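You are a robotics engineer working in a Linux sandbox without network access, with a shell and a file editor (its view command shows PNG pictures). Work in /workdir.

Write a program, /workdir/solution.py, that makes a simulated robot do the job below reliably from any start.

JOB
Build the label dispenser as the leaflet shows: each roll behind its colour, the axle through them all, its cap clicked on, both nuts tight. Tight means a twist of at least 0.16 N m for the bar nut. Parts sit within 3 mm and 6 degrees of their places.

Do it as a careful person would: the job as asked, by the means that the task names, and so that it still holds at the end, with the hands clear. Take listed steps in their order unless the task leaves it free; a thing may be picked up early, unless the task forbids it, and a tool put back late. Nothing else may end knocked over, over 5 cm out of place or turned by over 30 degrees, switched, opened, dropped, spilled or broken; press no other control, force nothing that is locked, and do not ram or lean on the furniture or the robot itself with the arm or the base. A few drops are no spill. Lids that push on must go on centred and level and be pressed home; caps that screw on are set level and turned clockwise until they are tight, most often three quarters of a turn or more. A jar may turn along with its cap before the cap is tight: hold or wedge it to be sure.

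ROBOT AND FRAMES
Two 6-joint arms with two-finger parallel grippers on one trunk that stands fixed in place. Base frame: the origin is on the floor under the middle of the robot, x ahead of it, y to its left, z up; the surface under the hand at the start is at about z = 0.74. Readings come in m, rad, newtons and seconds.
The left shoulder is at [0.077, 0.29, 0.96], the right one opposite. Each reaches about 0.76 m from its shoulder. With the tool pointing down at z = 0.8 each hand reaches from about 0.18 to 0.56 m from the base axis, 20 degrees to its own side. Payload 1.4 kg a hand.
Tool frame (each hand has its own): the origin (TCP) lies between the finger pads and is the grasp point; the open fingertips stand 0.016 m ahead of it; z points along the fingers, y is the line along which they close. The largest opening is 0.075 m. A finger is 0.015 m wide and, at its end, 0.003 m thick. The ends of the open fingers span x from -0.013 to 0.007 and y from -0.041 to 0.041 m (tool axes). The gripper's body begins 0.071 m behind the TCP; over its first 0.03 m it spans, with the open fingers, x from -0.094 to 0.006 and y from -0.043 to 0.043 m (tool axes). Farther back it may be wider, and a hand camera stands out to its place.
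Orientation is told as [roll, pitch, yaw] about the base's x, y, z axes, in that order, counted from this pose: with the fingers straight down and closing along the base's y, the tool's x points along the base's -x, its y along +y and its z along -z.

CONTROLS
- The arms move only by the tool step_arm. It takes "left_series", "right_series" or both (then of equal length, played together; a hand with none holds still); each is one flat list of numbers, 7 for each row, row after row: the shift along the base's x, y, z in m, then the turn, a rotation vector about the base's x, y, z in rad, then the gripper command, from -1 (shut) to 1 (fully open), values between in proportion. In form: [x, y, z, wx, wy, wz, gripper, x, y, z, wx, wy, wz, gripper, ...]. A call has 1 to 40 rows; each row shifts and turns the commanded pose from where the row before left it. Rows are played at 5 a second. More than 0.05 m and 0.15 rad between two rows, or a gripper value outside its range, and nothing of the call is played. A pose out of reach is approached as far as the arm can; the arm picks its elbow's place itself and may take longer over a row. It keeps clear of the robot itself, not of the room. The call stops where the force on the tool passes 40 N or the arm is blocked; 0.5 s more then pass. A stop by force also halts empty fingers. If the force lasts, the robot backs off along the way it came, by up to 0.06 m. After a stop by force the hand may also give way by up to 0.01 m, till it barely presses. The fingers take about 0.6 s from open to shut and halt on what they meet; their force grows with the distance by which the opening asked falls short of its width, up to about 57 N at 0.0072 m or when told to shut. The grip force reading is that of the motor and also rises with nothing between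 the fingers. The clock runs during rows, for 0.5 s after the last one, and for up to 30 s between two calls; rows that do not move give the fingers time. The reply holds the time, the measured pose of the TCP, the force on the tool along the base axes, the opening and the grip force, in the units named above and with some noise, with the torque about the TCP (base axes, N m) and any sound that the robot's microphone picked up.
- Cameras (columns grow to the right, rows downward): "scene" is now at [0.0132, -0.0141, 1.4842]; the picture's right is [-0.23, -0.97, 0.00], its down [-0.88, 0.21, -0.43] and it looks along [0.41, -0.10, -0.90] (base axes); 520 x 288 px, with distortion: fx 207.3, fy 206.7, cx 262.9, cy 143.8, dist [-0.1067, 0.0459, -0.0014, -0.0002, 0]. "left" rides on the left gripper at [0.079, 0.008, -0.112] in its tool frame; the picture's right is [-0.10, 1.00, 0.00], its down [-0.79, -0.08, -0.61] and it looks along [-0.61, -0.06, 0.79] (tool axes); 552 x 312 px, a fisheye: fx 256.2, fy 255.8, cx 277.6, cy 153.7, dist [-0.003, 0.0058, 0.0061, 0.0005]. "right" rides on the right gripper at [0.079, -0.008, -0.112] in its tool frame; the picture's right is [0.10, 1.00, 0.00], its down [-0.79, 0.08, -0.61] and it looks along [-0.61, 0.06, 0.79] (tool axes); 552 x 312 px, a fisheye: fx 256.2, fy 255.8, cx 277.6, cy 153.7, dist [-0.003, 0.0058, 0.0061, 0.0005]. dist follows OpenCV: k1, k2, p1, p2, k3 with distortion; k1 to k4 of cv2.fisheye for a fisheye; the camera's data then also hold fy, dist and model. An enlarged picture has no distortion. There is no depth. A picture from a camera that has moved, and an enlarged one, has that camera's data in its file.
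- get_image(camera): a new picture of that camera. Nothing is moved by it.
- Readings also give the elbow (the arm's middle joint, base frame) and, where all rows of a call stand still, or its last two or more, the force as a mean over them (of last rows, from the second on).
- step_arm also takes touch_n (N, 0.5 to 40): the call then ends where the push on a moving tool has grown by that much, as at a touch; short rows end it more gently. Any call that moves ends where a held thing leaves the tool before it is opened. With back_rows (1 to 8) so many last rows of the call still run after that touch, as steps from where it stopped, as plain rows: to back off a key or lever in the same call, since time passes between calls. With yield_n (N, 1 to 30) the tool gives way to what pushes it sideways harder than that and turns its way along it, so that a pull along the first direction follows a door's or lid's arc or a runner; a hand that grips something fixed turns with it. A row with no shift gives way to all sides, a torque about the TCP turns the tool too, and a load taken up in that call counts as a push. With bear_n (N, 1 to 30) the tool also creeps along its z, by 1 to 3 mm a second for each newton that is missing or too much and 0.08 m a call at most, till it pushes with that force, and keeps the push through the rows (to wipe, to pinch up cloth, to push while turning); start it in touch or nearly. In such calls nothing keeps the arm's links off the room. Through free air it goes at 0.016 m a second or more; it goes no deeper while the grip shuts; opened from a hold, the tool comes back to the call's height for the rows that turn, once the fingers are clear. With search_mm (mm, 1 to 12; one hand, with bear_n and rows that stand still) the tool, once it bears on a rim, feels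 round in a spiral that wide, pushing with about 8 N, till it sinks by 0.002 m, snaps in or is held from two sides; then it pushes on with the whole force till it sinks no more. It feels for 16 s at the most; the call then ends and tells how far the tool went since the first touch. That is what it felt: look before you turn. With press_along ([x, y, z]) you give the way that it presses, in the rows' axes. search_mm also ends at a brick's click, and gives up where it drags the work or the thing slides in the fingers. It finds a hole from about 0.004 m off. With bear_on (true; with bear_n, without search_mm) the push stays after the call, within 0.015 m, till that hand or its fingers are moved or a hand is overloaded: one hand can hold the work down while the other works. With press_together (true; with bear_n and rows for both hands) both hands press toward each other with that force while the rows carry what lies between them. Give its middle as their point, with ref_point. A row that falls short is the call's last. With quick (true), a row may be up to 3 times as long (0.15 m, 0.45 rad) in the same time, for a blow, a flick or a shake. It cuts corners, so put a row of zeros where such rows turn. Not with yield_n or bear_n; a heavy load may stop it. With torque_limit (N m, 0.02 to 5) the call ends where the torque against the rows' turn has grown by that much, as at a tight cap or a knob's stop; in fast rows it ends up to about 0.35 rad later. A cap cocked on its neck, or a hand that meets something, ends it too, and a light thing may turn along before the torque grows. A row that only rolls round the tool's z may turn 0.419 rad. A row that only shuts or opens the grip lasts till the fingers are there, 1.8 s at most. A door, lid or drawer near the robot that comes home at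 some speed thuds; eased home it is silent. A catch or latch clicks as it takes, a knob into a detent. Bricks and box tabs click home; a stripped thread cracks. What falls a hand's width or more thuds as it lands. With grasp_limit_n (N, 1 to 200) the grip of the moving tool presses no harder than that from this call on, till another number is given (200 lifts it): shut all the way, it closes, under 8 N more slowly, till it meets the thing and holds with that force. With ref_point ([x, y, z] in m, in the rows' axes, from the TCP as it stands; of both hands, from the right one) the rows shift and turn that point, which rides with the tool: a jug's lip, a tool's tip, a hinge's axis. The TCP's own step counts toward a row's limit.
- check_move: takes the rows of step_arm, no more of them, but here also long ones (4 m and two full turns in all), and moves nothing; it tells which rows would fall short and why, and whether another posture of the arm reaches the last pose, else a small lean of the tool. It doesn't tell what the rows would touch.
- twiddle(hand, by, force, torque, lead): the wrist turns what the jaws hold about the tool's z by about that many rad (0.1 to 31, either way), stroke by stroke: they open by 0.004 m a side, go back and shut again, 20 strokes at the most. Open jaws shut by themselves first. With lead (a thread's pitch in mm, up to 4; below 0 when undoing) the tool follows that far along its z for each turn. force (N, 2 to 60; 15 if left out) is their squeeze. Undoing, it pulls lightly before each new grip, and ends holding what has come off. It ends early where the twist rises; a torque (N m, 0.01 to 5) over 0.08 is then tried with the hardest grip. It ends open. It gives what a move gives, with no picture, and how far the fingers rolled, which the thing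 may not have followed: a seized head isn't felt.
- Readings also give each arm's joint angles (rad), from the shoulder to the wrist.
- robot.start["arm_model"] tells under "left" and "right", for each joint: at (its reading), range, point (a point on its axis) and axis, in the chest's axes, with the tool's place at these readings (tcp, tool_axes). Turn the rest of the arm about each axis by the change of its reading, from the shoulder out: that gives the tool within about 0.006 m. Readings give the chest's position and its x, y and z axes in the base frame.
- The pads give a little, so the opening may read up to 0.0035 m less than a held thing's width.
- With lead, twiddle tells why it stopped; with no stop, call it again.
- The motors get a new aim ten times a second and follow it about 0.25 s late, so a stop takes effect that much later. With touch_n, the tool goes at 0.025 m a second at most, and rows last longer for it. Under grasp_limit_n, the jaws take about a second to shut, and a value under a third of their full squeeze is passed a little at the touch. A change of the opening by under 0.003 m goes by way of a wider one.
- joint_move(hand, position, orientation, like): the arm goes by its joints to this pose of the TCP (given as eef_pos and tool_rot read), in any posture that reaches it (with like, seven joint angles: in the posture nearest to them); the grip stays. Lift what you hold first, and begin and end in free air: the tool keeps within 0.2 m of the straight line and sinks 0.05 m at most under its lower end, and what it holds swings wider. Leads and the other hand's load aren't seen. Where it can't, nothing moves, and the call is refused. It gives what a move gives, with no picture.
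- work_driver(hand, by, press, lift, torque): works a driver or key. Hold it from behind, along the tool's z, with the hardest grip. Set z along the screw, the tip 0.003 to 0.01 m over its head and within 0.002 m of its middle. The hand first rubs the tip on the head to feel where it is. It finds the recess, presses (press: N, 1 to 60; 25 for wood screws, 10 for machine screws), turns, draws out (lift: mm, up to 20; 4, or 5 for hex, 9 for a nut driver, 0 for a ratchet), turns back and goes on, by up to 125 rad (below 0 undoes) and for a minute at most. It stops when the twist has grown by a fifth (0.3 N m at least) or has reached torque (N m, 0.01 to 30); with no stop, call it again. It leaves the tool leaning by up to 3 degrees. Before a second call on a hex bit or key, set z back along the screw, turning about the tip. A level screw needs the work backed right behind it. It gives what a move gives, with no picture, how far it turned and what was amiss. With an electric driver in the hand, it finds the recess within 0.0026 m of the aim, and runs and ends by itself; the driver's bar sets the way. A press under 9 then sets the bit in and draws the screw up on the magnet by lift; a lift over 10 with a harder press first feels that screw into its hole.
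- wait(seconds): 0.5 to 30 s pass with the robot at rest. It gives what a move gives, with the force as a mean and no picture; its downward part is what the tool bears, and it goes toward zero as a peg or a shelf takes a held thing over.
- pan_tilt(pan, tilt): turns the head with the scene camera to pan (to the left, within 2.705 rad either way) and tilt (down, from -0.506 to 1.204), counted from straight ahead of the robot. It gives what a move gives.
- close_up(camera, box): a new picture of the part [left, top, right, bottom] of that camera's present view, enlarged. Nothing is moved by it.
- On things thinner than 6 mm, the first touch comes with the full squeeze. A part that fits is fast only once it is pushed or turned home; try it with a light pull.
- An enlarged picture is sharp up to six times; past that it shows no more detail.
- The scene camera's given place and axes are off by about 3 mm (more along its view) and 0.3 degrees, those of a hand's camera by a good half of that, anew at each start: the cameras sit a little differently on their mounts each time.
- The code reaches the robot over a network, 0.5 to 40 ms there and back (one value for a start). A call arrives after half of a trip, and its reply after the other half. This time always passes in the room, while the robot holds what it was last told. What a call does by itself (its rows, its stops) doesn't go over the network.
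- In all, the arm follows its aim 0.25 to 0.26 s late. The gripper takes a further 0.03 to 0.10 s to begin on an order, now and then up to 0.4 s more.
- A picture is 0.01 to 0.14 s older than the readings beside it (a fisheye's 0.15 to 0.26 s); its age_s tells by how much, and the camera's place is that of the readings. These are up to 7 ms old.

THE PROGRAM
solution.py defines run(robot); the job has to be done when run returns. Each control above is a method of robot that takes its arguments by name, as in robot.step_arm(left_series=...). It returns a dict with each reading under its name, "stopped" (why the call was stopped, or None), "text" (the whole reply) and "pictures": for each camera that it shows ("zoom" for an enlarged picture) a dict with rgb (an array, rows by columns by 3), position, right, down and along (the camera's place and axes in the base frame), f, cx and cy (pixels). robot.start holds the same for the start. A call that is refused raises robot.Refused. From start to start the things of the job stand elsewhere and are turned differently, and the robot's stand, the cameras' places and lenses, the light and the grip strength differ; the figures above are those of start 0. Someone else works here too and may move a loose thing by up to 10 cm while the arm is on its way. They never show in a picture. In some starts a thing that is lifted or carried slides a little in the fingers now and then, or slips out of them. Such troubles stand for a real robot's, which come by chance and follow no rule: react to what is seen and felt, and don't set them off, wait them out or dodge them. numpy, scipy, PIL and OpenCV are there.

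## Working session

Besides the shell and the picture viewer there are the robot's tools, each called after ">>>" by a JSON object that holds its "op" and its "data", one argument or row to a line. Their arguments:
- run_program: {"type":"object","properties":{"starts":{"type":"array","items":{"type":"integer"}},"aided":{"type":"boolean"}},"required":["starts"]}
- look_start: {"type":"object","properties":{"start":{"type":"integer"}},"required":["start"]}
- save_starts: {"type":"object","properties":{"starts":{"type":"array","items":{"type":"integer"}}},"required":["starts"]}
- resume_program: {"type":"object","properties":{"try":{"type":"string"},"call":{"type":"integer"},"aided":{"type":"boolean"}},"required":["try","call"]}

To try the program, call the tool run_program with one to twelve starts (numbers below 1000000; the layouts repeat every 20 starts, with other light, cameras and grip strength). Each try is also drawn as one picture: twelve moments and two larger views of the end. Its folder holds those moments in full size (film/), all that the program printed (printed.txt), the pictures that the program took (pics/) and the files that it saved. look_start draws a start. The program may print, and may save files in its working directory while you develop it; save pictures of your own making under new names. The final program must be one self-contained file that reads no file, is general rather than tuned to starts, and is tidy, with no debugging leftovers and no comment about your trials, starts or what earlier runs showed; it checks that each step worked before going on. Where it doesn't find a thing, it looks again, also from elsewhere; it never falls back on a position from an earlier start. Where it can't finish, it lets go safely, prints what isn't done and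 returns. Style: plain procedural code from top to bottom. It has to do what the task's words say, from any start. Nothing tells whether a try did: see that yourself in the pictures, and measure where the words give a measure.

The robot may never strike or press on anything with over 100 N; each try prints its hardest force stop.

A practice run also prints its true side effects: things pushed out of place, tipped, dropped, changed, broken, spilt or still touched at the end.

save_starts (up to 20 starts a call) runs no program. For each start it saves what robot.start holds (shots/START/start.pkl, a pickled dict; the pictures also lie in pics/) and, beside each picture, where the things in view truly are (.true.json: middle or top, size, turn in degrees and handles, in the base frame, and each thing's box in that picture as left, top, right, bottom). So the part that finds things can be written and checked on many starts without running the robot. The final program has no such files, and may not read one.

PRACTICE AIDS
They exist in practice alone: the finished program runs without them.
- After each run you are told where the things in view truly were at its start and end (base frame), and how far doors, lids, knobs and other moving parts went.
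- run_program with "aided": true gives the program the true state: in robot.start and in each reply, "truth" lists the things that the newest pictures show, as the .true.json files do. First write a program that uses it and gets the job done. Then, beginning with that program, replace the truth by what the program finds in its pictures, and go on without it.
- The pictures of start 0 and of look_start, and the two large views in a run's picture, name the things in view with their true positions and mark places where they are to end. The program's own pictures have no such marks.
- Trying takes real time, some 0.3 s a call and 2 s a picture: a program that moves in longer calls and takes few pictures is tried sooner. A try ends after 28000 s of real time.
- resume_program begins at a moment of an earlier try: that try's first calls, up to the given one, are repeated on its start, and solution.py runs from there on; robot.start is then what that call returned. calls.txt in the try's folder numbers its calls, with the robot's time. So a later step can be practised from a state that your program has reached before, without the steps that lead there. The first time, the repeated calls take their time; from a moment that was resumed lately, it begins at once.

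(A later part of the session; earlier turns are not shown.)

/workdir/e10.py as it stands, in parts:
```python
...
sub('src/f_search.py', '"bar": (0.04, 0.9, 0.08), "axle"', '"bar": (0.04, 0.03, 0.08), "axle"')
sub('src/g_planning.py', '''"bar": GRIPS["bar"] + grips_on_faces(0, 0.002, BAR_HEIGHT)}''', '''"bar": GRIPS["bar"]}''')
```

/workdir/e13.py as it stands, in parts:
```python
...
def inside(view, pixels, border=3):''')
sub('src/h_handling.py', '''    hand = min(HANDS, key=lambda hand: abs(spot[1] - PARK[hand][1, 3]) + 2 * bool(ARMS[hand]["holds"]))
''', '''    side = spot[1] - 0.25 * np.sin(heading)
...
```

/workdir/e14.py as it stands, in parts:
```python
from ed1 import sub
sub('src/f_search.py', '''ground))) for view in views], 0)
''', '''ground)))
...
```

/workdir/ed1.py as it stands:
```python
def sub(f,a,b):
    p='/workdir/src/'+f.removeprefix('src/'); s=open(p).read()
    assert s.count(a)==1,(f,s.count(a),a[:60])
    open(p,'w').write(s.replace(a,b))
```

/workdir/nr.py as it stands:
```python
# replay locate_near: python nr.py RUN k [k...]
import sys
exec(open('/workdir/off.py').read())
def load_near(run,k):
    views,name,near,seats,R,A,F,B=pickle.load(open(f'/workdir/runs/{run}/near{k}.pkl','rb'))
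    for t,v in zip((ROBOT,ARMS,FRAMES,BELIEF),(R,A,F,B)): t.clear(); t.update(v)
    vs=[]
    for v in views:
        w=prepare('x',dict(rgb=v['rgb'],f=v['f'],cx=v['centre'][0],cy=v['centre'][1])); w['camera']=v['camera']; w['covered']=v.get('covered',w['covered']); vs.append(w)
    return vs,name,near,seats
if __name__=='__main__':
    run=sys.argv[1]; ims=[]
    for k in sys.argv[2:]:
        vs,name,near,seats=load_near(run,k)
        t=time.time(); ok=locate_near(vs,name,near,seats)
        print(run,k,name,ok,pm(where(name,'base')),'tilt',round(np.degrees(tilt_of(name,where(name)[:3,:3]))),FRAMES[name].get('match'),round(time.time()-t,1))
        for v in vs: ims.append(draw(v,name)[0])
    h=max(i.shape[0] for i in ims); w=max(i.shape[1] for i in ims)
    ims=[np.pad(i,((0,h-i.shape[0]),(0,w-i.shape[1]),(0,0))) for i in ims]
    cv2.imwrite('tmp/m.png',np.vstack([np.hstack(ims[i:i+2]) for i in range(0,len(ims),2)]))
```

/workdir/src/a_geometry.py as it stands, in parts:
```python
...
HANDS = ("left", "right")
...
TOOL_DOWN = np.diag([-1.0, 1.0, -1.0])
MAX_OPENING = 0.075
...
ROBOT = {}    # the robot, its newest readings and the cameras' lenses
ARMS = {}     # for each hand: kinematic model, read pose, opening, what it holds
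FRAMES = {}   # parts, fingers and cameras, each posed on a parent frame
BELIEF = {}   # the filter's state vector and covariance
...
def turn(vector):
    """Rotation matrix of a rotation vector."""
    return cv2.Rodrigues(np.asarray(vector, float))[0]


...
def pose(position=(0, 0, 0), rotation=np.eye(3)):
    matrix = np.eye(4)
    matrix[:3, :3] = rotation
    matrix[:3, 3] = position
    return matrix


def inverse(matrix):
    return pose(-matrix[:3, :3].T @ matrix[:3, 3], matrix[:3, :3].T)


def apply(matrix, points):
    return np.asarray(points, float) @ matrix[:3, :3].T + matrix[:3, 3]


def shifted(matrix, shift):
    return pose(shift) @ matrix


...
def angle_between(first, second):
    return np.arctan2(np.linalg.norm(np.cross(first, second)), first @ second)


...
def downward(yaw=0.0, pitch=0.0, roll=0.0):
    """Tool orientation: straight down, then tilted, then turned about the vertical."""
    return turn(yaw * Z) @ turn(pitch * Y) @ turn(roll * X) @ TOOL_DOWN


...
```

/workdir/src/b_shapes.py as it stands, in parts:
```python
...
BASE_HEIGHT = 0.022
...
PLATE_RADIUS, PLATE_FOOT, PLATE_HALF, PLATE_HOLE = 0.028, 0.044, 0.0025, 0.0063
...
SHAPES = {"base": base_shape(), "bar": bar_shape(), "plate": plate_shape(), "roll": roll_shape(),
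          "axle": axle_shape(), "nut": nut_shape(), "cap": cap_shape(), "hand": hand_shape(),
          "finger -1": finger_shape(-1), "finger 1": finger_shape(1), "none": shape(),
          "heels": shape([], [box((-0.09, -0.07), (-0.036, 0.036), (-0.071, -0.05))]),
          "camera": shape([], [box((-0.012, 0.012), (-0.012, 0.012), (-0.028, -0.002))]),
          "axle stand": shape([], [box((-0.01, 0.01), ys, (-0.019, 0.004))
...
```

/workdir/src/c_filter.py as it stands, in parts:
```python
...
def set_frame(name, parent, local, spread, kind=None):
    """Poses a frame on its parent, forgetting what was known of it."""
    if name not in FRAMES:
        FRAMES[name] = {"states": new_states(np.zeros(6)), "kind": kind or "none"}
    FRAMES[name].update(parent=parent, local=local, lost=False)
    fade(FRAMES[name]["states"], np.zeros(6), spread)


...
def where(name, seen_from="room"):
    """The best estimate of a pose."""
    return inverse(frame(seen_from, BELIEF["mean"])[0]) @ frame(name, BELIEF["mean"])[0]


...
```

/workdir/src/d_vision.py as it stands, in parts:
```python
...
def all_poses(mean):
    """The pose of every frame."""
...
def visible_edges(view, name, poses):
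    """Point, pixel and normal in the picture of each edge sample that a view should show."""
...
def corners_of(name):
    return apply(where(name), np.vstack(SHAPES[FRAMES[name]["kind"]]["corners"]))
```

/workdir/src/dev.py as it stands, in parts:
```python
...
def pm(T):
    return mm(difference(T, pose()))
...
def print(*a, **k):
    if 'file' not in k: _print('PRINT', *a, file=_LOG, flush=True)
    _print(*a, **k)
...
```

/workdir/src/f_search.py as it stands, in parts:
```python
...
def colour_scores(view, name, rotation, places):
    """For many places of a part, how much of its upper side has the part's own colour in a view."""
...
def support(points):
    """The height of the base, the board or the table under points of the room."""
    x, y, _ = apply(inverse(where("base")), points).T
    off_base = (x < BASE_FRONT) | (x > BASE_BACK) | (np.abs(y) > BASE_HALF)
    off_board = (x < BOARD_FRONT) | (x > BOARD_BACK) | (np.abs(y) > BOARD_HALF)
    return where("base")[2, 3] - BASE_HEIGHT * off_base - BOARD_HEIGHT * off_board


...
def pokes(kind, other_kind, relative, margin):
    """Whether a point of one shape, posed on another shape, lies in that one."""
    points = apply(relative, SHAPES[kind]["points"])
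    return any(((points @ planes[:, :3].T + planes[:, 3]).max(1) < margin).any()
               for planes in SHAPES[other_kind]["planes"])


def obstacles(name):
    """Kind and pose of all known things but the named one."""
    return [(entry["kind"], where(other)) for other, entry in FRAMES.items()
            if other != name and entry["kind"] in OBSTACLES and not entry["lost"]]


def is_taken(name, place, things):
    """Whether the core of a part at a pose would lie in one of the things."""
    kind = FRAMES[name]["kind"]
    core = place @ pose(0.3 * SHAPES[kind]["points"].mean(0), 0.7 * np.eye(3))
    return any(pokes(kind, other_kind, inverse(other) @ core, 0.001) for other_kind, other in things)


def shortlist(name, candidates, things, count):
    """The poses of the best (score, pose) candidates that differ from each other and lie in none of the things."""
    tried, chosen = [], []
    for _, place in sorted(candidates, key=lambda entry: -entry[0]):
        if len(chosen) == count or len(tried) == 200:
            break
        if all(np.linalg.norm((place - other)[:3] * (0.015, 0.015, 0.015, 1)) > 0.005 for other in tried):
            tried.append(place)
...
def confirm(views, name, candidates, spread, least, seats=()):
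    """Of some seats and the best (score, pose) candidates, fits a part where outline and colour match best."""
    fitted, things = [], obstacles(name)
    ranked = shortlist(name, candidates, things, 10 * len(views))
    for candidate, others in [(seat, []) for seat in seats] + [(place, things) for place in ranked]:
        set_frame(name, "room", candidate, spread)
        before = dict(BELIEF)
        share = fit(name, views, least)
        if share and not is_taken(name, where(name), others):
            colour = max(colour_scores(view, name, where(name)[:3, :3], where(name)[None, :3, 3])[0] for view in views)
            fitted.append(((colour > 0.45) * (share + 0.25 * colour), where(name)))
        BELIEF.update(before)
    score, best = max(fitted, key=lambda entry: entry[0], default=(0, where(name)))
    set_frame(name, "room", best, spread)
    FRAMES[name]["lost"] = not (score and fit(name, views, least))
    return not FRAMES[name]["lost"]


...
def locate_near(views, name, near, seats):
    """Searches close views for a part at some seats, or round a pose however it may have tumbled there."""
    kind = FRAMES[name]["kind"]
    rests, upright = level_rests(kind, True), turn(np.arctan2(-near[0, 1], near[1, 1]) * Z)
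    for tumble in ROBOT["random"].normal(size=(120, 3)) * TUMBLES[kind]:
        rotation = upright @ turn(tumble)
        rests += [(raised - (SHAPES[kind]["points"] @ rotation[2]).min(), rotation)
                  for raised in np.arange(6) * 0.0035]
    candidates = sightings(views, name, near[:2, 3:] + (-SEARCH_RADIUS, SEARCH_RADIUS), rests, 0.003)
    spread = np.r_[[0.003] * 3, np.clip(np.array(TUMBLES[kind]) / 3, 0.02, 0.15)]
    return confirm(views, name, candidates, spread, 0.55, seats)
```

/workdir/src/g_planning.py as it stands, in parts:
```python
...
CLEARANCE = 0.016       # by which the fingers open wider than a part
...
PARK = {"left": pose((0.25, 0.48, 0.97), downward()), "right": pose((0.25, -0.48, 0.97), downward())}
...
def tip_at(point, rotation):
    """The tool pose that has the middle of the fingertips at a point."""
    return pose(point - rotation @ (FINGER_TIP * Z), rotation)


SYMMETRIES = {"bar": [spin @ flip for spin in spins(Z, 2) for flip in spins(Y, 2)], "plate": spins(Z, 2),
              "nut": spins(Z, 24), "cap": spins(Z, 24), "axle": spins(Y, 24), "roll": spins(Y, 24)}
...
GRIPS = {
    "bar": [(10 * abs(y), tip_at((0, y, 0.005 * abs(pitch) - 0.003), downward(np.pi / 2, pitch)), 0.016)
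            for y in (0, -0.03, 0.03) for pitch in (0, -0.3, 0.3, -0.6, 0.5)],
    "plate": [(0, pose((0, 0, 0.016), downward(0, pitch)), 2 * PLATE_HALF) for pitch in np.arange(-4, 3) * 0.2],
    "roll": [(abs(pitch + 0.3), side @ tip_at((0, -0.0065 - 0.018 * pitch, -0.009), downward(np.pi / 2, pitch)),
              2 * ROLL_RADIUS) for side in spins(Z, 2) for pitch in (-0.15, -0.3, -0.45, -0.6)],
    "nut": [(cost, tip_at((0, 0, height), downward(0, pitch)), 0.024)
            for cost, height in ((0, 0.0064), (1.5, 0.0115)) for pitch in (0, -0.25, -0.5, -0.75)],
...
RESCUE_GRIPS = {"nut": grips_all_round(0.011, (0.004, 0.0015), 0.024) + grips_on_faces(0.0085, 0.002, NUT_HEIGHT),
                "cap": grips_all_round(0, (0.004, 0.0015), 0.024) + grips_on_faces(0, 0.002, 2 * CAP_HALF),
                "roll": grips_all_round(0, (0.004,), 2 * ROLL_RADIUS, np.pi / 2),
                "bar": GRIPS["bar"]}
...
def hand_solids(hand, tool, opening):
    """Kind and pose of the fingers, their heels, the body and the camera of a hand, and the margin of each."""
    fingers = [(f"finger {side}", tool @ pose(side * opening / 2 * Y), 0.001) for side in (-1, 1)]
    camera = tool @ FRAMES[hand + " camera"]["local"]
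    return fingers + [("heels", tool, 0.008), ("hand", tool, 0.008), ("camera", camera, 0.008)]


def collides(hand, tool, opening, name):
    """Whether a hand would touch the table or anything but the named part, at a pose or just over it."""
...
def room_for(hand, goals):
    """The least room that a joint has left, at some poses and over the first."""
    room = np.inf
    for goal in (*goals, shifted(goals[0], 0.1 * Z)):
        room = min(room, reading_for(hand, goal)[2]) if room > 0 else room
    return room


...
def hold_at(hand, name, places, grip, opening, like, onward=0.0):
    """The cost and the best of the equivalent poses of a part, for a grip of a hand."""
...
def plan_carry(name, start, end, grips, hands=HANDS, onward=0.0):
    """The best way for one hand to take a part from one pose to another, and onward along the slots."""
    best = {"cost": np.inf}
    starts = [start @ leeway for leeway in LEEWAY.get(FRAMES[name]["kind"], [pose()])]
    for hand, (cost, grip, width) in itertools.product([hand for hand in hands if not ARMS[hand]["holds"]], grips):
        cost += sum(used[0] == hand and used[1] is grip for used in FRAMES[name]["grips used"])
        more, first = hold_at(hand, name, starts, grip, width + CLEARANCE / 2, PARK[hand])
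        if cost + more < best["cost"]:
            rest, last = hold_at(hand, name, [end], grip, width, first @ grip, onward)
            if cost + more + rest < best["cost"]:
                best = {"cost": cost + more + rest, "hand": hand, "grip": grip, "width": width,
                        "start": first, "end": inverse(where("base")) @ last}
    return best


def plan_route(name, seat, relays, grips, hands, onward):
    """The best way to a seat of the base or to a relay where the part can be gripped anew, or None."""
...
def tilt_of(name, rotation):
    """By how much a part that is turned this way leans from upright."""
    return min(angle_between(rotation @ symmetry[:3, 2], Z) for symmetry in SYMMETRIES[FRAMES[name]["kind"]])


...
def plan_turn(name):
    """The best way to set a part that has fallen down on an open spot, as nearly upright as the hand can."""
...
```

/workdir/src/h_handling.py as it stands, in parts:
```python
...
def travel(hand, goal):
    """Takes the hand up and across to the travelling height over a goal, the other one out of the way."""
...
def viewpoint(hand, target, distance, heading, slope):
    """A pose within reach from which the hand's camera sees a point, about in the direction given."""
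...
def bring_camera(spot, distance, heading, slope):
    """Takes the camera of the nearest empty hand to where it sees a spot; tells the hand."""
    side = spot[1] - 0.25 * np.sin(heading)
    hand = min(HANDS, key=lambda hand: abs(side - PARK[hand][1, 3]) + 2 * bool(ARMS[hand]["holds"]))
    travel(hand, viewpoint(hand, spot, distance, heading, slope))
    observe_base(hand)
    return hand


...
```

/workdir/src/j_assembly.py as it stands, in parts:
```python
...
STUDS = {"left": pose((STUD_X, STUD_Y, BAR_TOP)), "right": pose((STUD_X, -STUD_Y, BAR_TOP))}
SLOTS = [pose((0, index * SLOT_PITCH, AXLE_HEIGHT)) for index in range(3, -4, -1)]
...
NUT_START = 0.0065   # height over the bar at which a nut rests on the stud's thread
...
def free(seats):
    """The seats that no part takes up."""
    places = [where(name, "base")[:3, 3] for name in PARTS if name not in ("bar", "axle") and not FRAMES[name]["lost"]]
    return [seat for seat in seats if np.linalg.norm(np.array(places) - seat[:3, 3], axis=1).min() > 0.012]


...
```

View /workdir/tmp/m1.png

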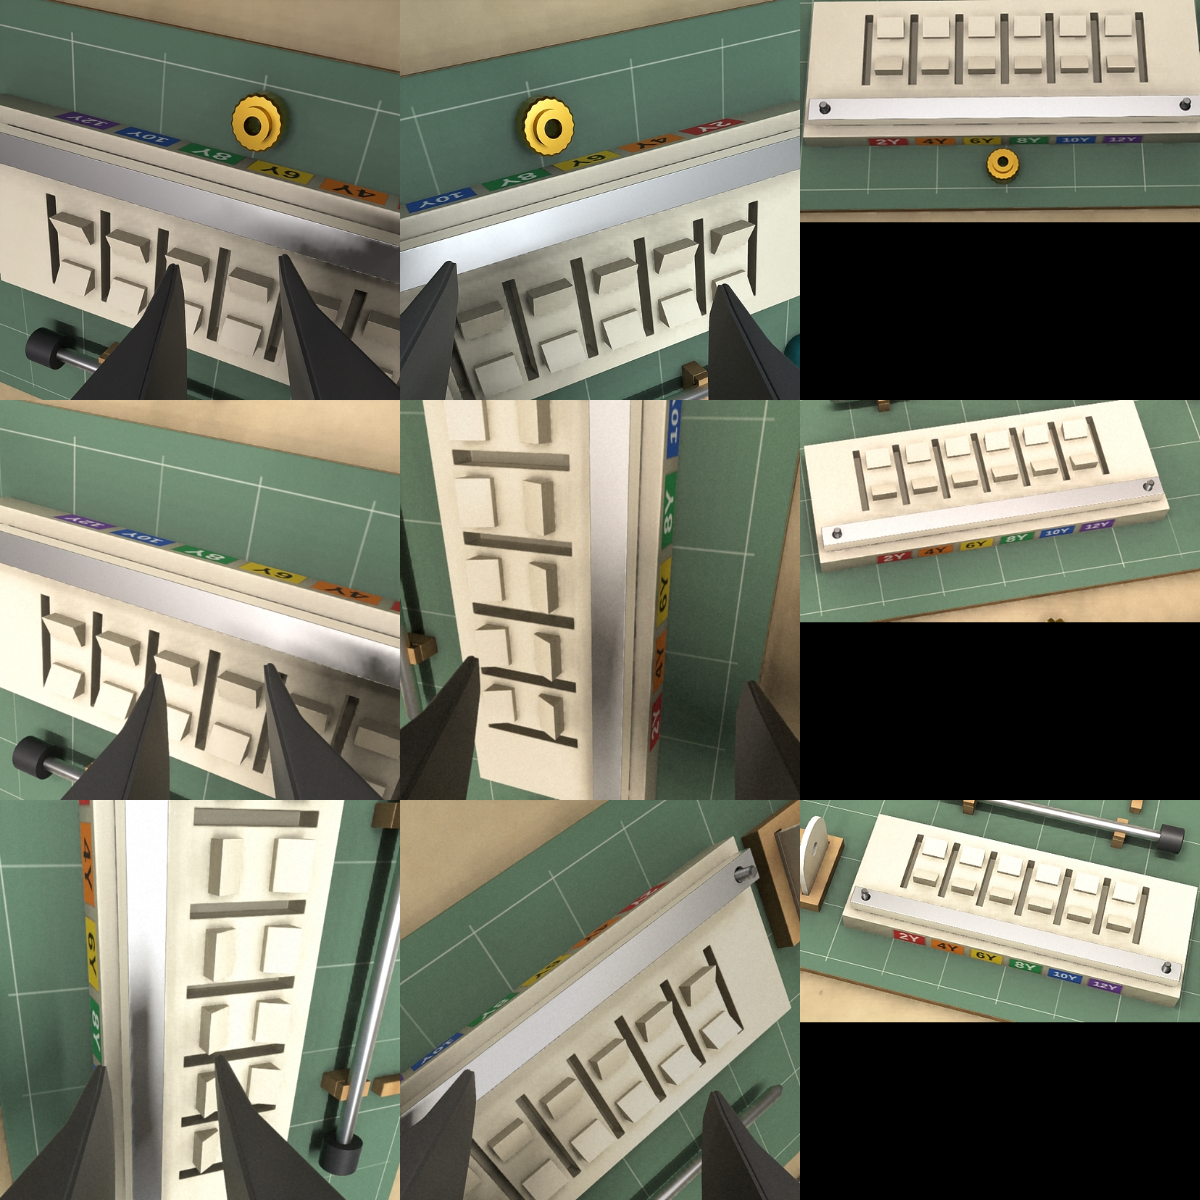

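View /workdir/tmp/m.png

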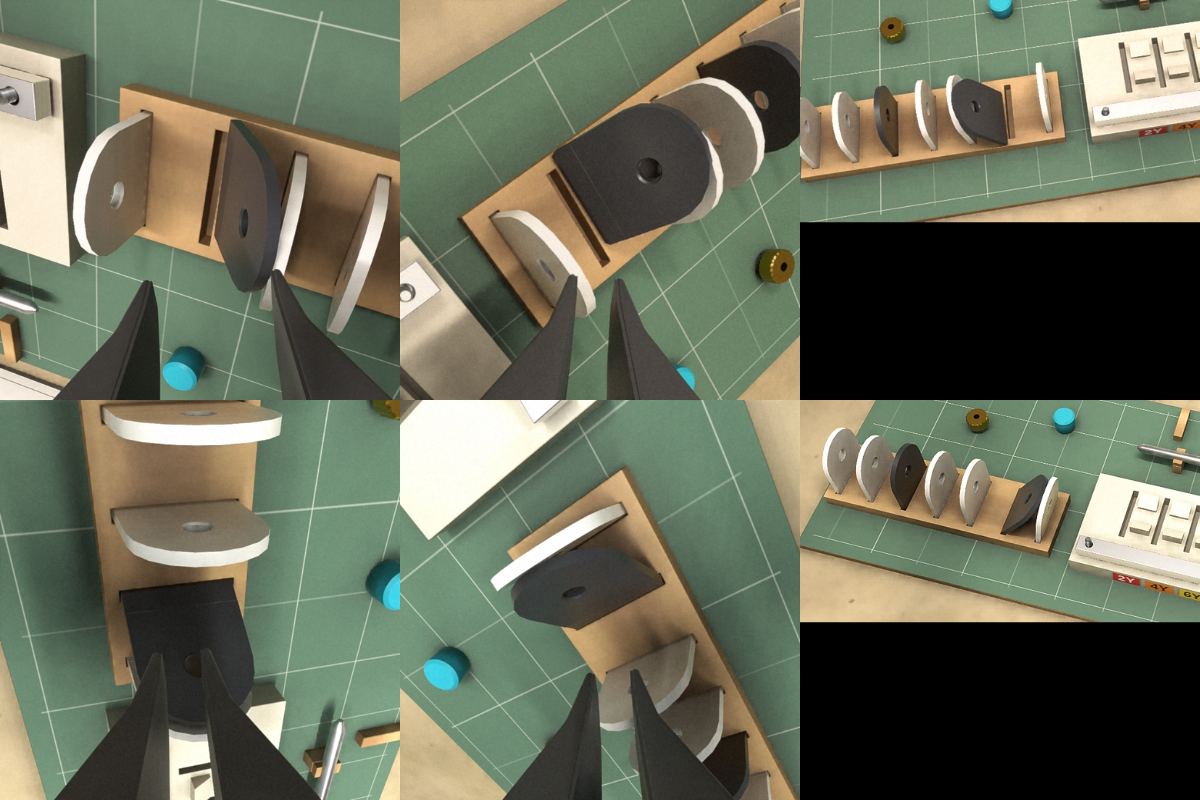

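```bash
cd /workdir; cat > nd.py <<'EOF'
import sys
exec(open('/workdir/nr.py').read().split("if __name__")[0])
_fit=fit
def fit(name,views,*a,**k):
    p0=where(name,'base'); r=_fit(name,views,0.3); m=FRAMES[name].get('match',{})
    col=max(colour_scores(v,name,where(name)[:3,:3],where(name)[None,:3,3])[0] for v in views)
    if r>0.45: print('   ',pm(p0).round(0),'->',pm(where(name,'base')).round(0),'tilt',round(np.degrees(tilt_of(name,where(name)[:3,:3]))),'share %.2f n %d col %.2f'%(r,m.get('count',0),col),'taken',is_taken(name,where(name),obstacles(name)),'sink %.1f'%(1e3*(support(corners_of(name))-corners_of(name)[:,2]).max()))
    return r if r>a[0] else 0
for a in sys.argv[1:]:
    run,k=a.split(':')
    vs,name,near,seats=load_near(run,k); print(a,name)
    t=time.time(); ok=locate_near(vs,name,near,seats)
    print(ok,round(time.time()-t),flush=True)
EOF
export OMP_NUM_THREADS=1; (python nd.py 030_start3:6 > tmp/a.txt &  python nd.py 030_start8:5 030_start15:7 > tmp/b.txt; wait); cat tmp/a.txt tmp/b.txt | sed 's/  */ /g' | cut -c1-200; grep -n -B1 -A6 'edge' src_exp8/g_planning.py src_bak[1-4]/g_planning.py | head -40 | cut -c1-180
```

```text
030_start3:6 nut 2
 [-52. 128. 20. 0. 0. 0.] -> [-57. 127. 18. 9. -10. 0.] tilt 13 share 0.48 n 61 col 0.00 taken True sink -16.0
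 [-87. 3. -4. 64. 163. -2.] -> [ -86. 2. -7. -66. -167. 0.] tilt 180 share 0.64 n 293 col 0.97 taken False sink 1.8
 [-87. 3. -4. 170. 28. -3.] -> [ -86. 2. -7. -177. -29. 2.] tilt 179 share 0.66 n 291 col 0.97 taken False sink 2.3
 [-87. 3. -5. 180. -0. -0.] -> [-86. 2. -7. 180. 0. -0.] tilt 180 share 0.64 n 291 col 1.00 taken False sink 2.0
 [ -87. 3. -5. -105. 145. -0.] -> [ -86. 2. -7. 105. -145. -1.] tilt 179 share 0.66 n 293 col 0.97 taken False sink 2.5
 [-87. 6. -20. 14. 6. -27.] -> [-88. 3. -26. 1. 9. -26.] tilt 9 share 0.68 n 247 col 0.93 taken False sink 5.6
 [ -84. 3. -4. 43. -171. -1.] -> [ -86. 2. -7. 44. -174. -2.] tilt 179 share 0.60 n 290 col 0.97 taken False sink 2.3
 [ -87. 0. -3. -168. -27. -3.] -> [ -86. 2. -7. -177. -29. 1.] tilt 179 share 0.63 n 291 col 0.97 taken False sink 1.9
 [ -84. 3. -4. -37. -173. -1.] -> [ -86. 2. -7. -38. -175. -0.] tilt 179 share 0.62 n 294 col 0.95 taken False sink 2.6
 [ -87. 0. -2. -152. 49. -7.] -> [ -86. 2. -5. -168. 55. -2.] tilt 177 share 0.53 n 280 col 0.95 taken False sink 0.1
 [ -84. 3. -4. -125. -123. -2.] -> [ -86. 2. -7. -127. -126. 1.] tilt 179 share 0.63 n 290 col 0.97 taken False sink 2.3
 [-90. 3. -20. 1. 17. -27.] -> [-88. 2. -26. -1. 10. -26.] tilt 10 share 0.67 n 254 col 0.97 taken False sink 5.7
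 [-87. 3. -22. 0. 0. 0.] -> [-88. 2. -26. 0. 8. -0.] tilt 8 share 0.68 n 245 col 0.93 taken False sink 5.1
 [-87. 0. -21. -7. 4. -27.] -> [-88. 2. -26. -2. 8. -27.] tilt 8 share 0.66 n 245 col 0.97 taken False sink 4.6
 [ -87. 0. -2. -155. 16. -8.] -> [ -86. 2. -3. -168. 17. -3.] tilt 168 share 0.46 n 280 col 0.85 taken False sink 0.1
 [-84. 3. -21. 1. -8. -27.] -> [-88. 2. -26. -1. 7. -27.] tilt 7 share 0.64 n 248 col 0.95 taken False sink 4.8
 [ -87. 3. 3. 43. -171. -1.] -> [ -87. 2. -3. 44. -174. -0.] tilt 179 share 0.56 n 286 col 0.93 taken False sink -1.4
 [-87. 3. 3. 64. 163. -2.] -> [ -87. 2. -3. -65. -165. 0.] tilt 177 share 0.51 n 290 col 0.88 taken False sink -1.5
 [ -87. 3. 3. -37. -173. -1.] -> [ -86. 2. -4. -38. -175. 1.] tilt 178 share 0.56 n 294 col 0.93 taken False sink -0.5
 [ -87. 3. 2. -105. 145. -0.] -> [ -86. 2. -6. 105. -145. -1.] tilt 179 share 0.62 n 292 col 0.95 taken False sink 1.0
 [ -87. 3. 3. -125. -123. -2.] -> [ -86. 2. -6. -127. -126. 2.] tilt 179 share 0.65 n 291 col 0.97 taken False sink 1.2
 [-90. -3. -19. -24. 13. -26.] -> [-89. 1. -26. -5. 10. -28.] tilt 11 share 0.58 n 255 col 0.95 taken False sink 5.2
 [-87. 3. 3. 170. 28. -3.] -> [ -86. 2. -5. -178. -29. 2.] tilt 179 share 0.60 n 293 col 1.00 taken False sink 0.3
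 [ -87. 0. 4. -168. -27. -3.] -> [ -86. 2. -5. -177. -29. 2.] tilt 179 share 0.62 n 293 col 0.97 taken False sink 0.4
 [-81. 3. -19. 10. -23. -26.] -> [-82. 5. -24. 11. -8. -25.] tilt 14 share 0.51 n 224 col 0.75 taken False sink 3.6
 [-87. 9. -18. 33. 10. -26.] -> [-87. 7. -22. 15. 5. -26.] tilt 16 share 0.52 n 249 col 0.90 taken False sink 2.2
 [-87. 3. -18. 6. 2. -27.] -> [-88. 2. -26. -1. 8. -26.] tilt 8 share 0.63 n 248 col 0.93 taken False sink 4.6
 [-93. 3. -18. 3. 34. -26.] -> [-91. 3. -23. 1. 14. -26.] tilt 14 share 0.54 n 250 col 0.95 taken False sink 2.4
 [-88. 3. -26. 1. 9. -26.] -> [-88. 2. -28. -0. 9. -26.] tilt 9 share 0.68 n 257 col 0.95 taken False sink 6.9
True 20
030_start8:5 end plate 1
 [ 0. 102. 30. 0. 0. 0.] -> [ -3. 103. 30. -3. 1. -0.] tilt 3 share 0.83 n 54 col 0.07 taken True sink 14.8
 [ 0. 68. 30. 0. 0. 0.] -> [-1. 71. 30. -5. 0. 1.] tilt 5 share 0.73 n 51 col 0.03 taken True sink 14.2
 [ 0. 34. 30. 0. 0. 0.] -> [-0. 38. 30. -9. -0. -1.] tilt 9 share 0.77 n 43 col 0.03 taken True sink 14.2
 [-35. 244. 37. -23. 1. -3.] -> [-35. 248. 32. -32. 1. 2.] tilt 32 share 0.68 n 420 col 1.00 taken True sink -14.7
 [-38. 244. 39. -20. -5. 6.] -> [-34. 249. 31. -30. -1. 2.] tilt 30 share 0.81 n 427 col 0.95 taken True sink -13.7
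 [-38. 247. 38. -17. -7. -7.] -> [-34. 250. 32. -29. -1. 2.] tilt 29 share 0.84 n 427 col 0.90 taken True sink -14.0
 [-41. 244. 42. -24. -10. -7.] -> [-34. 249. 32. -29. -1. 2.] tilt 29 share 0.84 n 434 col 0.93 taken True sink -14.1
 [-35. 238. 21. -19. 1. 5.] -> [-34. 249. 31. -31. -0. 2.] tilt 31 share 0.74 n 427 col 1.00 taken True sink -13.8
 [-38. 241. 36. -12. -2. 11.] -> [-34. 249. 31. -30. -0. 2.] tilt 30 share 0.82 n 428 col 0.97 taken True sink -14.0
 [-38. 235. 39. -14. 0. -5.] -> [-35. 247. 34. -25. -1. 2.] tilt 25 share 0.50 n 427 col 0.97 taken True sink -14.6
False 29
030_start15:7 end plate 1
 [ 0. 102. 30. 0. 0. 0.] -> [-0. 96. 29. 11. -0. -1.] tilt 11 share 0.54 n 56 col 0.93 taken True sink 14.6
 [ 0. 68. 30. 0. 0. 0.] -> [-0. 64. 30. 8. -0. 1.] tilt 8 share 0.67 n 42 col 1.00 taken True sink 14.4
 [ 0. 34. 30. 0. 0. 0.] -> [-0. 31. 30. 5. 0. 0.] tilt 5 share 0.93 n 28 col 1.00 taken True sink 14.2
 [-26. 199. 22. 24. -6. 5.] -> [-25. 197. 24. 36. 0. 0.] tilt 36 share 0.86 n 306 col 1.00 taken True sink -9.2
 [-23. 199. 26. 27. 1. 2.] -> [-25. 197. 24. 36. 0. 0.] tilt 36 share 0.86 n 307 col 1.00 taken True sink -9.2
 [-26. 199. 29. 28. 9. 3.] -> [-25. 197. 25. 36. 0. 0.] tilt 36 share 0.86 n 305 col 1.00 taken True sink -9.3
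 [-23. 202. 13. 46. -4. 5.] -> [-24. 198. 23. 36. 0. 0.] tilt 36 share 0.72 n 301 col 1.00 taken True sink -7.9
 [-35. 175. 41. 1. -3. 8.] -> [-35. 178. 41. 6. -2. -1.] tilt 6 share 0.46 n 231 col 0.70 taken True sink -17.8
 [-41. 175. 43. -1. -9. 7.] -> [-43. 171. 40. 1. -7. -0.] tilt 7 share 0.56 n 230 col 0.60 taken False sink -15.1
 [-26. 196. 35. 21. -2. 1.] -> [-25. 197. 25. 36. 0. 0.] tilt 36 share 0.85 n 305 col 1.00 taken True sink -9.7
 [-38. 175. 43. -9. -7. -0.] -> [-39. 171. 40. 1. -7. -0.] tilt 8 share 0.52 n 231 col 0.70 taken False sink -15.0
 [-32. 175. 38. -4. 4. 3.] -> [-35. 172. 37. 1. 3. 0.] tilt 3 share 0.49 n 245 col 0.70 taken False sink -14.0
 [-35. 178. 41. -3. 4. -8.] -> [-35. 172. 38. 1. 3. -0.] tilt 3 share 0.50 n 246 col 0.70 taken False sink -14.3
 [-29. 205. 38. 21. -2. 1.] -> [-27. 196. 28. 36. 0. -0.] tilt 36 share 0.67 n 359 col 1.00 taken True sink -12.6
 [-0. 31. 30. 5. 0. 0.] -> [-1. 31. 30. 5. 0. 0.] tilt 5 share 0.93 n 30 col 1.00 taken True sink 14.2
True 33
```

```bash
cd /workdir; cat > e15.py <<'EOF'
from ed1 import sub
sub('src/f_search.py', '''    """Whether the core of a part at a pose would lie in one of the things."""
    kind = FRAMES[name]["kind"]
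    core = place @ pose(0.3 * SHAPES[kind]["points"].mean(0), 0.7 * np.eye(3))
    return any(pokes(kind, other_kind, inverse(other) @ core, 0.001) for other_kind, other in things)
''', '''    """Whether the core of a part at a pose would lie in one of the things."""
    kind = FRAMES[name]["kind"]
    core = place @ pose(0.55 * SHAPES[kind]["points"].mean(0), 0.45 * np.eye(3))
    return any(pokes(kind, other_kind, inverse(other) @ core, 0.001) for other_kind, other in things)


def is_plausible(views, name, things):
    """Whether enough of a fitted part shows and, unless there are no things, it is clear of them and the ground."""
    poses, corners = all_poses(BELIEF["mean"]), corners_of(name)
    shown = sum(len(visible_edges(view, name, poses)[0]) for view in views)
    sunk = bool(things) and corners[:, 2].min() < support(corners).min() - 0.004
    return shown > 12 * len(views) ** 2 and not sunk and not is_taken(name, poses[name], things)
''')
sub('src/f_search.py', '''        if share and not is_taken(name, where(name), others):''', '''        if share and is_plausible(views, name, others):''')
sub('src/f_search.py', '''spread, 0.55, seats)''', '''spread, 0.6, seats)''')
sub('src/h_handling.py', '''    travel(hand, viewpoint(hand, spot, distance, heading, slope))
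''', '''    if not ARMS[hand]["holds"]:
        ARMS[hand]["opening"] = MAX_OPENING
    travel(hand, viewpoint(hand, spot, distance, heading, slope))
''')
sub('src/g_planning.py', '''2 * PLATE_HALF) for pitch in np.arange(-4, 3) * 0.2],
''', '''2 * PLATE_HALF) for pitch in np.arange(-4, 3) * 0.2]
    + [(8 + 100 * (0.016 - depth), tip_at((0, -0.008 * pitch, -depth), downward(np.pi / 2, pitch)), 2 * PLATE_RADIUS)
       for depth in (0.016, 0.008) for pitch in (0, -0.3, 0.3, -0.6, 0.6)],
''')
sub('src/g_planning.py', '''        more, first = hold_at(hand, name, starts, grip, width + CLEARANCE / 2, PARK[hand])
        if cost + more < best["cost"]:
            rest,''', '''        if cost >= best["cost"]:
            continue
        more, first = hold_at(hand, name, starts, grip, width + CLEARANCE / 2, PARK[hand])
        if cost + more < best["cost"]:
            rest,''')
EOF
python e15.py; sed -n '/^def downward/,/^def twists/p' src/a_geometry.py; cat > t44.py <<'EOF'
import sys
exec(open('/workdir/nr.py').read().split("if __name__")[0])
for a in sys.argv[1:]:
    run,k=a.split(':')
    vs,name,near,seats=load_near(run,k)
    for e in FRAMES.values(): e['grips used']=[]
    t=time.time(); ok=locate_near(vs,name,near,seats)
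    print(a,name,ok,pm(where(name,'base')),'tilt',round(np.degrees(tilt_of(name,where(name)[:3,:3]))),FRAMES[name].get('match'),round(time.time()-t),flush=True)
    if not ok: continue
    t=time.time()
    if 'plate' in name:
        r=plan_route(name,SLOTS[6],free(SLOTS),GRIPS['plate'],HANDS,0)
    else:
        stud=STUDS['left']; relays=[shifted(stud,(y-stud[1,3])*Y) for y in (0,0.04,-0.04,0.08,-0.08)]
        r=plan_route(name,shifted(stud,NUT_START*Z),free(relays),GRIPS['nut'][:1],['left'],0)
        if not r:
            try: r=plan_turn(name)
            except Trouble as e: print(e)
    if r: print('   plan',r['hand'],round(r['cost'],2),r['width'],'relay' in r,'spot' in r,'grip',pm(r['grip']@pose(rotation=TOOL_DOWN)),'from',pm(r['start']@r['grip']@pose(rotation=TOOL_DOWN)),round(time.time()-t,1))
    else: print('   NO PLAN',round(time.time()-t,1))
EOF
export OMP_NUM_THREADS=1; ls runs/030_start8/near*.pkl runs/030_start15/near*.pkl | wc -l; n8=$(ls runs/030_start8/near*.pkl | wc -l); n15=$(ls runs/030_start15/near*.pkl | wc -l); (python t44.py 030_start3:6 030_start8:$n8 030_start15:$n15 > tmp/a.txt &  python t44.py 030_start8:5 030_start15:7 030_start6:4 > tmp/b.txt; wait); cat tmp/a.txt tmp/b.txt | sed 's/  */ /g; s/np.float64//g' | cut -c1-220
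```

```text
def downward(yaw=0.0, pitch=0.0, roll=0.0):
    """Tool orientation: straight down, then tilted, then turned about the vertical."""
    return turn(yaw * Z) @ turn(pitch * Y) @ turn(roll * X) @ TOOL_DOWN


def twists(axes, points):
48
030_start3:6 nut 2 True [ -85.69 1.89 -7.6 -177.04 -28.69 1.76] tilt 179 {'share': (0.6448275862068965), 'count': 290, 'surprise': (0.9148771468218748)} 22
no hand can take the nut 2 to its place
 NO PLAN 6.7
030_start8:26 end plate 2 True [-25.81 356.59 25.99 -35.63 0.06 -0.15] tilt 36 {'share': (0.8029411764705883), 'count': 340, 'surprise': (1.7824495679830383)} 34
 plan left 9.14 0.056 True False grip [ -0. -2.21 -1.1 13.49 -13.49 89.26] from [352.38 207.8 793.29 -14.42 14.5 88.89] 8.6
030_start15:22 end plate 2 True [-24.62 352.92 27.08 -28.3 0. 0.17] tilt 28 {'share': (0.7553763440860215), 'count': 372, 'surprise': (2.353544056930624)} 38
 plan left 9.31 0.056 False False grip [ -0. -4.01 -3.12 26.93 -26.93 87.05] from [400.46 396.41 797.74 4.81 -4.74 89.91] 8.7
030_start8:5 end plate 1 True [-33.68 249.55 31.17 -29.56 -0.71 1.62] tilt 30 {'share': (0.8477751756440282), 'count': 427, 'surprise': (1.1188993258300737)} 32
 NO PLAN 6.9
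030_start15:7 end plate 1 True [-24.65 197.07 24.39 35.87 0.19 0.11] tilt 36 {'share': (0.8566775244299675), 'count': 307, 'surprise': (2.1470656493095652)} 33
 plan left 8.8 0.056 False False grip [ -0. -4.01 -3.12 26.93 -26.93 87.05] from [399.93 250.82 795.73 1.06 1.29 -89.96] 6.0
030_start6:4 end plate 2 True [-29.42 335.77 36.5 0.27 -0.31 0.38] tilt 0 {'share': (0.8261904761904761), 'count': 420, 'surprise': (1.9442680191483397)} 23
 NO PLAN 5.7
```

```bash
cd /workdir; cat > t45.py <<'EOF'
import sys
exec(open('/workdir/nr.py').read().split("if __name__")[0])
vs,name,near,seats=load_near('030_start3',6)
set_frame(name,'base',pose((-0.0857,0.002,-0.006),turn(np.pi*X)),np.zeros(6))
for e in FRAMES.values(): e['grips used']=[]
print(pm(where('base')))
for hand in HANDS:
  for cost,grip,width in RESCUE_GRIPS['nut']:
    res=[]
    for s in SYMMETRIES['nut']:
        tool=where(name)@s@grip
        if angle_between(tool[:3,2],-Z)<1.2:
            room=room_for(hand,[tool]); c=collides(hand,tool,width+CLEARANCE/2,name)
            res.append('O' if room>0.1 and not c else 'r' if not c else 'c' if room>0.1 else '.')
    if res: print(hand,cost,round(np.degrees(angle_between(tool[:3,2],-Z))),pm(tool)[2],''.join(res))
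EOF
python t45.py
```

```text
[328.39   1.25 771.45  -0.     0.     0.09]
left 0 8 765.94 c.......cccccccccccccccc
left 0 20 765.38 c.......cccccc.....ccccc
left 0 31 764.39 c.......cccc.........ccc
left 0 42 763.01 c.......ccc..........ccc
left 0 54 761.28 c.......ccc...........cc
left 0 65 759.28 c.......cc............cc
left 0 65 759.28 ...........cccc...ccc...
left 0 54 761.28 ...........ccccccccccc..
left 0 42 763.01 ..........ccccccccccccc.
left 0 31 764.39 ..........ccccccccccccc.
left 0 20 765.38 .........ccccccccccccccc
left 0 8 765.94 .........ccccccccccccccc
left 1 8 768.41 c.......cccccccccccccccc
left 1 20 767.74 c.......cccccc.....ccccc
left 1 31 766.53 c.......cccc.........ccc
left 1 42 764.85 c.......ccc..........ccc
left 1 54 762.75 c.......ccc...........cc
left 1 65 760.32 c.......cc.............c
left 1 65 760.32 ...........cccc...ccc...
left 1 54 762.75 ...........ccccccccccc..
left 1 42 764.85 ..........ccccccccccccc.
left 1 31 766.53 ..........ccccccccccccc.
left 1 20 767.74 .........ccccccccccccccc
left 1 8 768.41 .........ccccccccccccccc
right 0 8 765.94 .cccccccccccccccc.......
right 0 20 765.38 cccccc.....cccccc.......
right 0 31 764.39 cccc.........cccc.......
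right 0 42 763.01 cccc..........ccc.......
right 0 54 761.28 ccc...........ccc.......
right 0 65 759.28 cc.............cc.......
right 0 65 759.28 ...cccc...cccc..........
right 0 54 761.28 ...ccccccccccc..........
right 0 42 763.01 ..ccccccccccccc.........
right 0 31 764.39 ..ccccccccccccc.........
right 0 20 765.38 .ccccccccccccccc........
right 0 8 765.94 .ccccccccccccccc........
right 1 8 768.41 .cccccccccccccccc.......
right 1 20 767.74 cccccc.....cccccc.......
right 1 31 766.53 cccc.........cccc.......
right 1 42 764.85 cccc..........ccc.......
right 1 54 762.75 ccc...........ccc.......
right 1 65 760.32 cc.............cc.......
right 1 65 760.32 ....ccc...cccc..........
right 1 54 762.75 ...ccccccccccc..........
right 1 42 764.85 ..ccccccccccccc.........
right 1 31 766.53 ..ccccccccccccc.........
right 1 20 767.74 .ccccccccccccccc........
right 1 8 768.41 .ccccccccccccccc........
```

```bash
cd /workdir; cat >> t45.py <<'EOF'
def why(hand, tool, opening, name):
    base = where("base"); table = base[2, 3] - BASE_HEIGHT
    things = obstacles(name) + [(kind, base @ at) for kind, at in ROBOT["stands"]] + [("trunk", pose())]
    table = min(table, corners_of(name)[:, 2].min()); out=set()
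    for lift in (0, 0.015, 0.035):
        for kind, place, margin in hand_solids(hand, shifted(tool, lift * Z), opening):
            points = apply(place, SHAPES[kind]["points"])
            if points[:, 2].min() < table + (0.018 if kind in ("hand", "camera") else margin): out.add(kind+'/table')
            for other_kind, other_place in things:
                relative = inverse(other_place) @ place
                if pokes(kind, other_kind, relative, margin) or pokes(other_kind, kind, inverse(relative), margin): out.add(kind+'/'+other_kind)
    return out
print('----')
for cost,grip,width in RESCUE_GRIPS['nut']:
    best=None
    for s in SYMMETRIES['nut']:
        tool=where(name)@s@grip
        if angle_between(tool[:3,2],-Z)<0.8 and room_for('left',[tool])>0.1:
            w=why('left',tool,width+CLEARANCE/2,name)
            if best is None or len(w)<len(best[0]): best=w,pm(tool@pose(rotation=TOOL_DOWN))
    if best: print(cost,best)
EOF
python t45.py | sed -n '/----/,$p'
```

```text
----
0 ({'finger -1/base', 'finger -1/bar'}, array([243.5 ,   4.54, 765.94,  -4.25,   7.35,  59.98]))
0 ({'finger 1/table', 'heels/trunk', 'finger -1/trunk', 'hand/trunk', 'finger 1/trunk', 'finger -1/table'}, array([ 238.8 ,    3.11,  765.38,   30.58,    0.02, -177.3 ]))
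0 ({'finger 1/table', 'heels/trunk', 'finger -1/trunk', 'hand/trunk', 'finger 1/trunk', 'finger -1/table'}, array([ 236.7 ,    3.11,  764.39,   48.13,    0.04, -173.36]))
0 ({'finger 1/table', 'heels/trunk', 'finger -1/trunk', 'heels/table', 'hand/table', 'hand/trunk', 'finger 1/trunk', 'finger -1/table'}, array([ 234.85,    3.11,  763.01,   65.2 ,    0.05, -167.69]))
0 ({'finger 1/table', 'finger 1/base', 'finger -1/table', 'finger 1/bar'}, array([ 246.59,    9.91,  763.01,  -44.11,  -25.51, -113.45]))
0 ({'camera/trunk', 'finger 1/table', 'finger -1/table', 'hand/trunk'}, array([236.7 ,   3.11, 764.39,   0.02, -31.03,   0.08]))
0 ({'camera/trunk', 'finger 1/table', 'finger -1/table'}, array([238.8 ,   3.11, 765.38,   0.01, -19.57,   0.09]))
0 ({'finger -1/base', 'finger -1/bar'}, array([241.27,   2.3 , 765.94,   2.13,  -7.93,  30.04]))
1 ({'finger -1/base', 'finger -1/bar'}, array([243.68,   4.84, 768.41,  -4.25,   7.35,  59.98]))
1 ({'heels/trunk', 'finger 1/trunk', 'hand/trunk', 'finger -1/trunk'}, array([ 237.96,    3.11,  767.74,   30.58,    0.02, -177.3 ]))
1 ({'heels/trunk', 'finger 1/trunk', 'hand/trunk', 'finger -1/trunk'}, array([ 235.42,    3.11,  766.53,   48.13,    0.04, -173.36]))
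1 ({'finger 1/table', 'heels/trunk', 'finger -1/trunk', 'heels/table', 'hand/table', 'hand/trunk', 'finger 1/trunk', 'finger -1/table'}, array([ 233.16,    3.11,  764.85,   65.2 ,    0.05, -167.69]))
1 ({'finger 1/table', 'finger 1/base', 'finger -1/table', 'finger 1/bar'}, array([ 247.43,   11.37,  764.85,  -44.11,  -25.51, -113.45]))
1 ({'camera/trunk', 'hand/trunk'}, array([235.42,   3.11, 766.53,   0.02, -31.03,   0.08]))
1 ({'camera/trunk'}, array([237.96,   3.11, 767.74,   0.01, -19.57,   0.09]))
1 ({'finger -1/base', 'finger -1/bar'}, array([240.96,   2.12, 768.41,   2.13,  -7.93,  30.04]))
```

```bash
cd /workdir; ls runs/030_start3/film | head -20; grep -l -E "keeps clear|itself|blocked" runs/02[5-9]*/log.txt runs/030*/log.txt | head; grep -h -o -E "[^|]*(itself|blocked)[^|]*" runs/02[5-9]*/log.txt | cut -c1-260 | sort | uniq -c | sort -rn | head -8
```

```text
00_0s.png
01_47s.png
02_68s.png
03_119s.png
04_175s.png
05_221s.png
06_272s.png
07_365s.png
08_445s.png
09_557s.png
10_670s.png
11_861s.png
```

View /workdir/runs/030_start3/film.png

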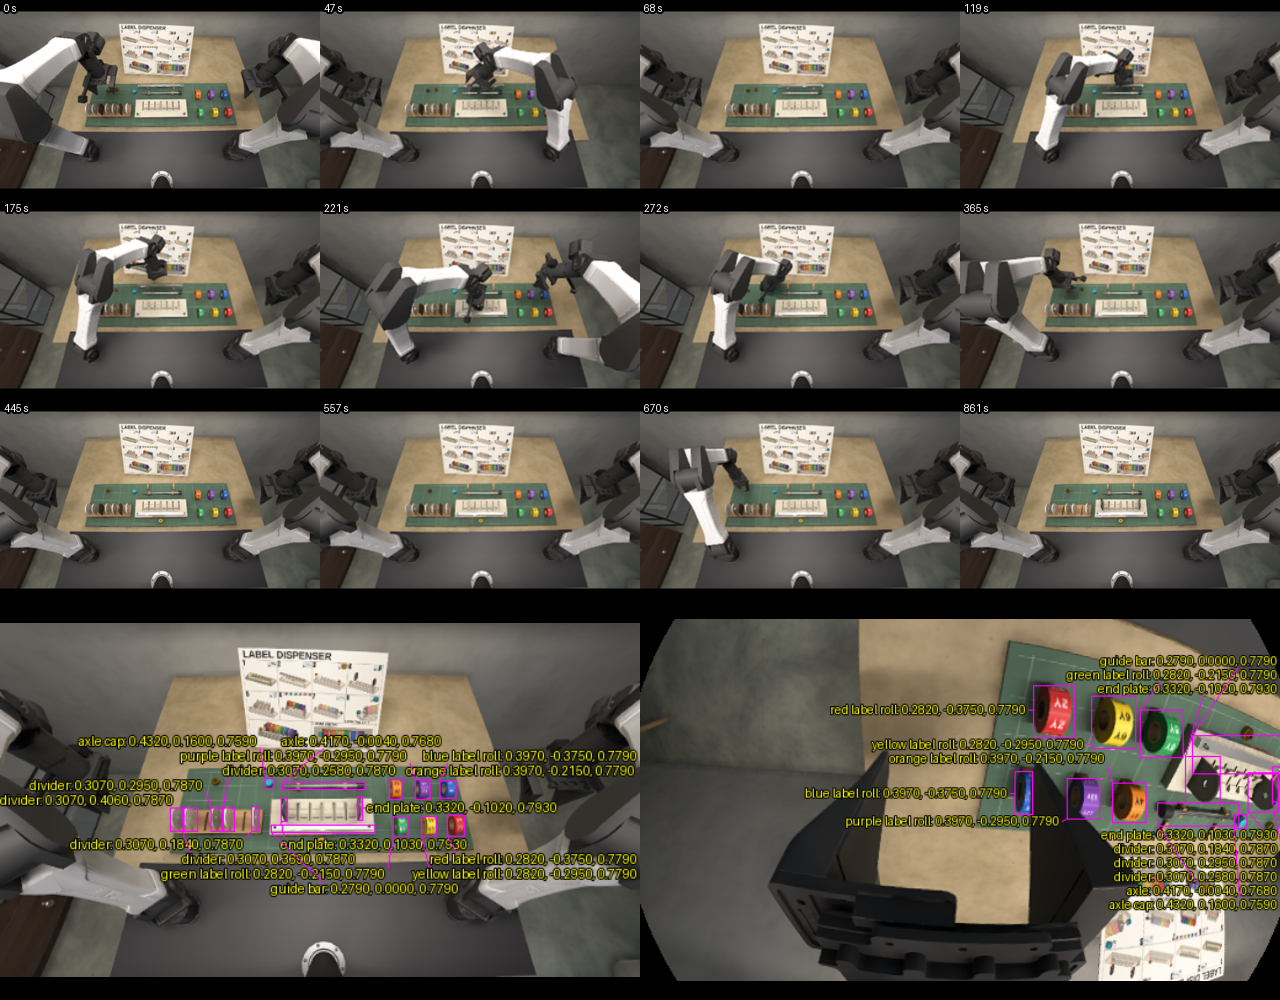

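```bash
cd /workdir; grep -n -B8 -A3 "was stopped" runs/027_start*/log.txt | cut -c1-260 | head -40
```

```text
(no output)
```

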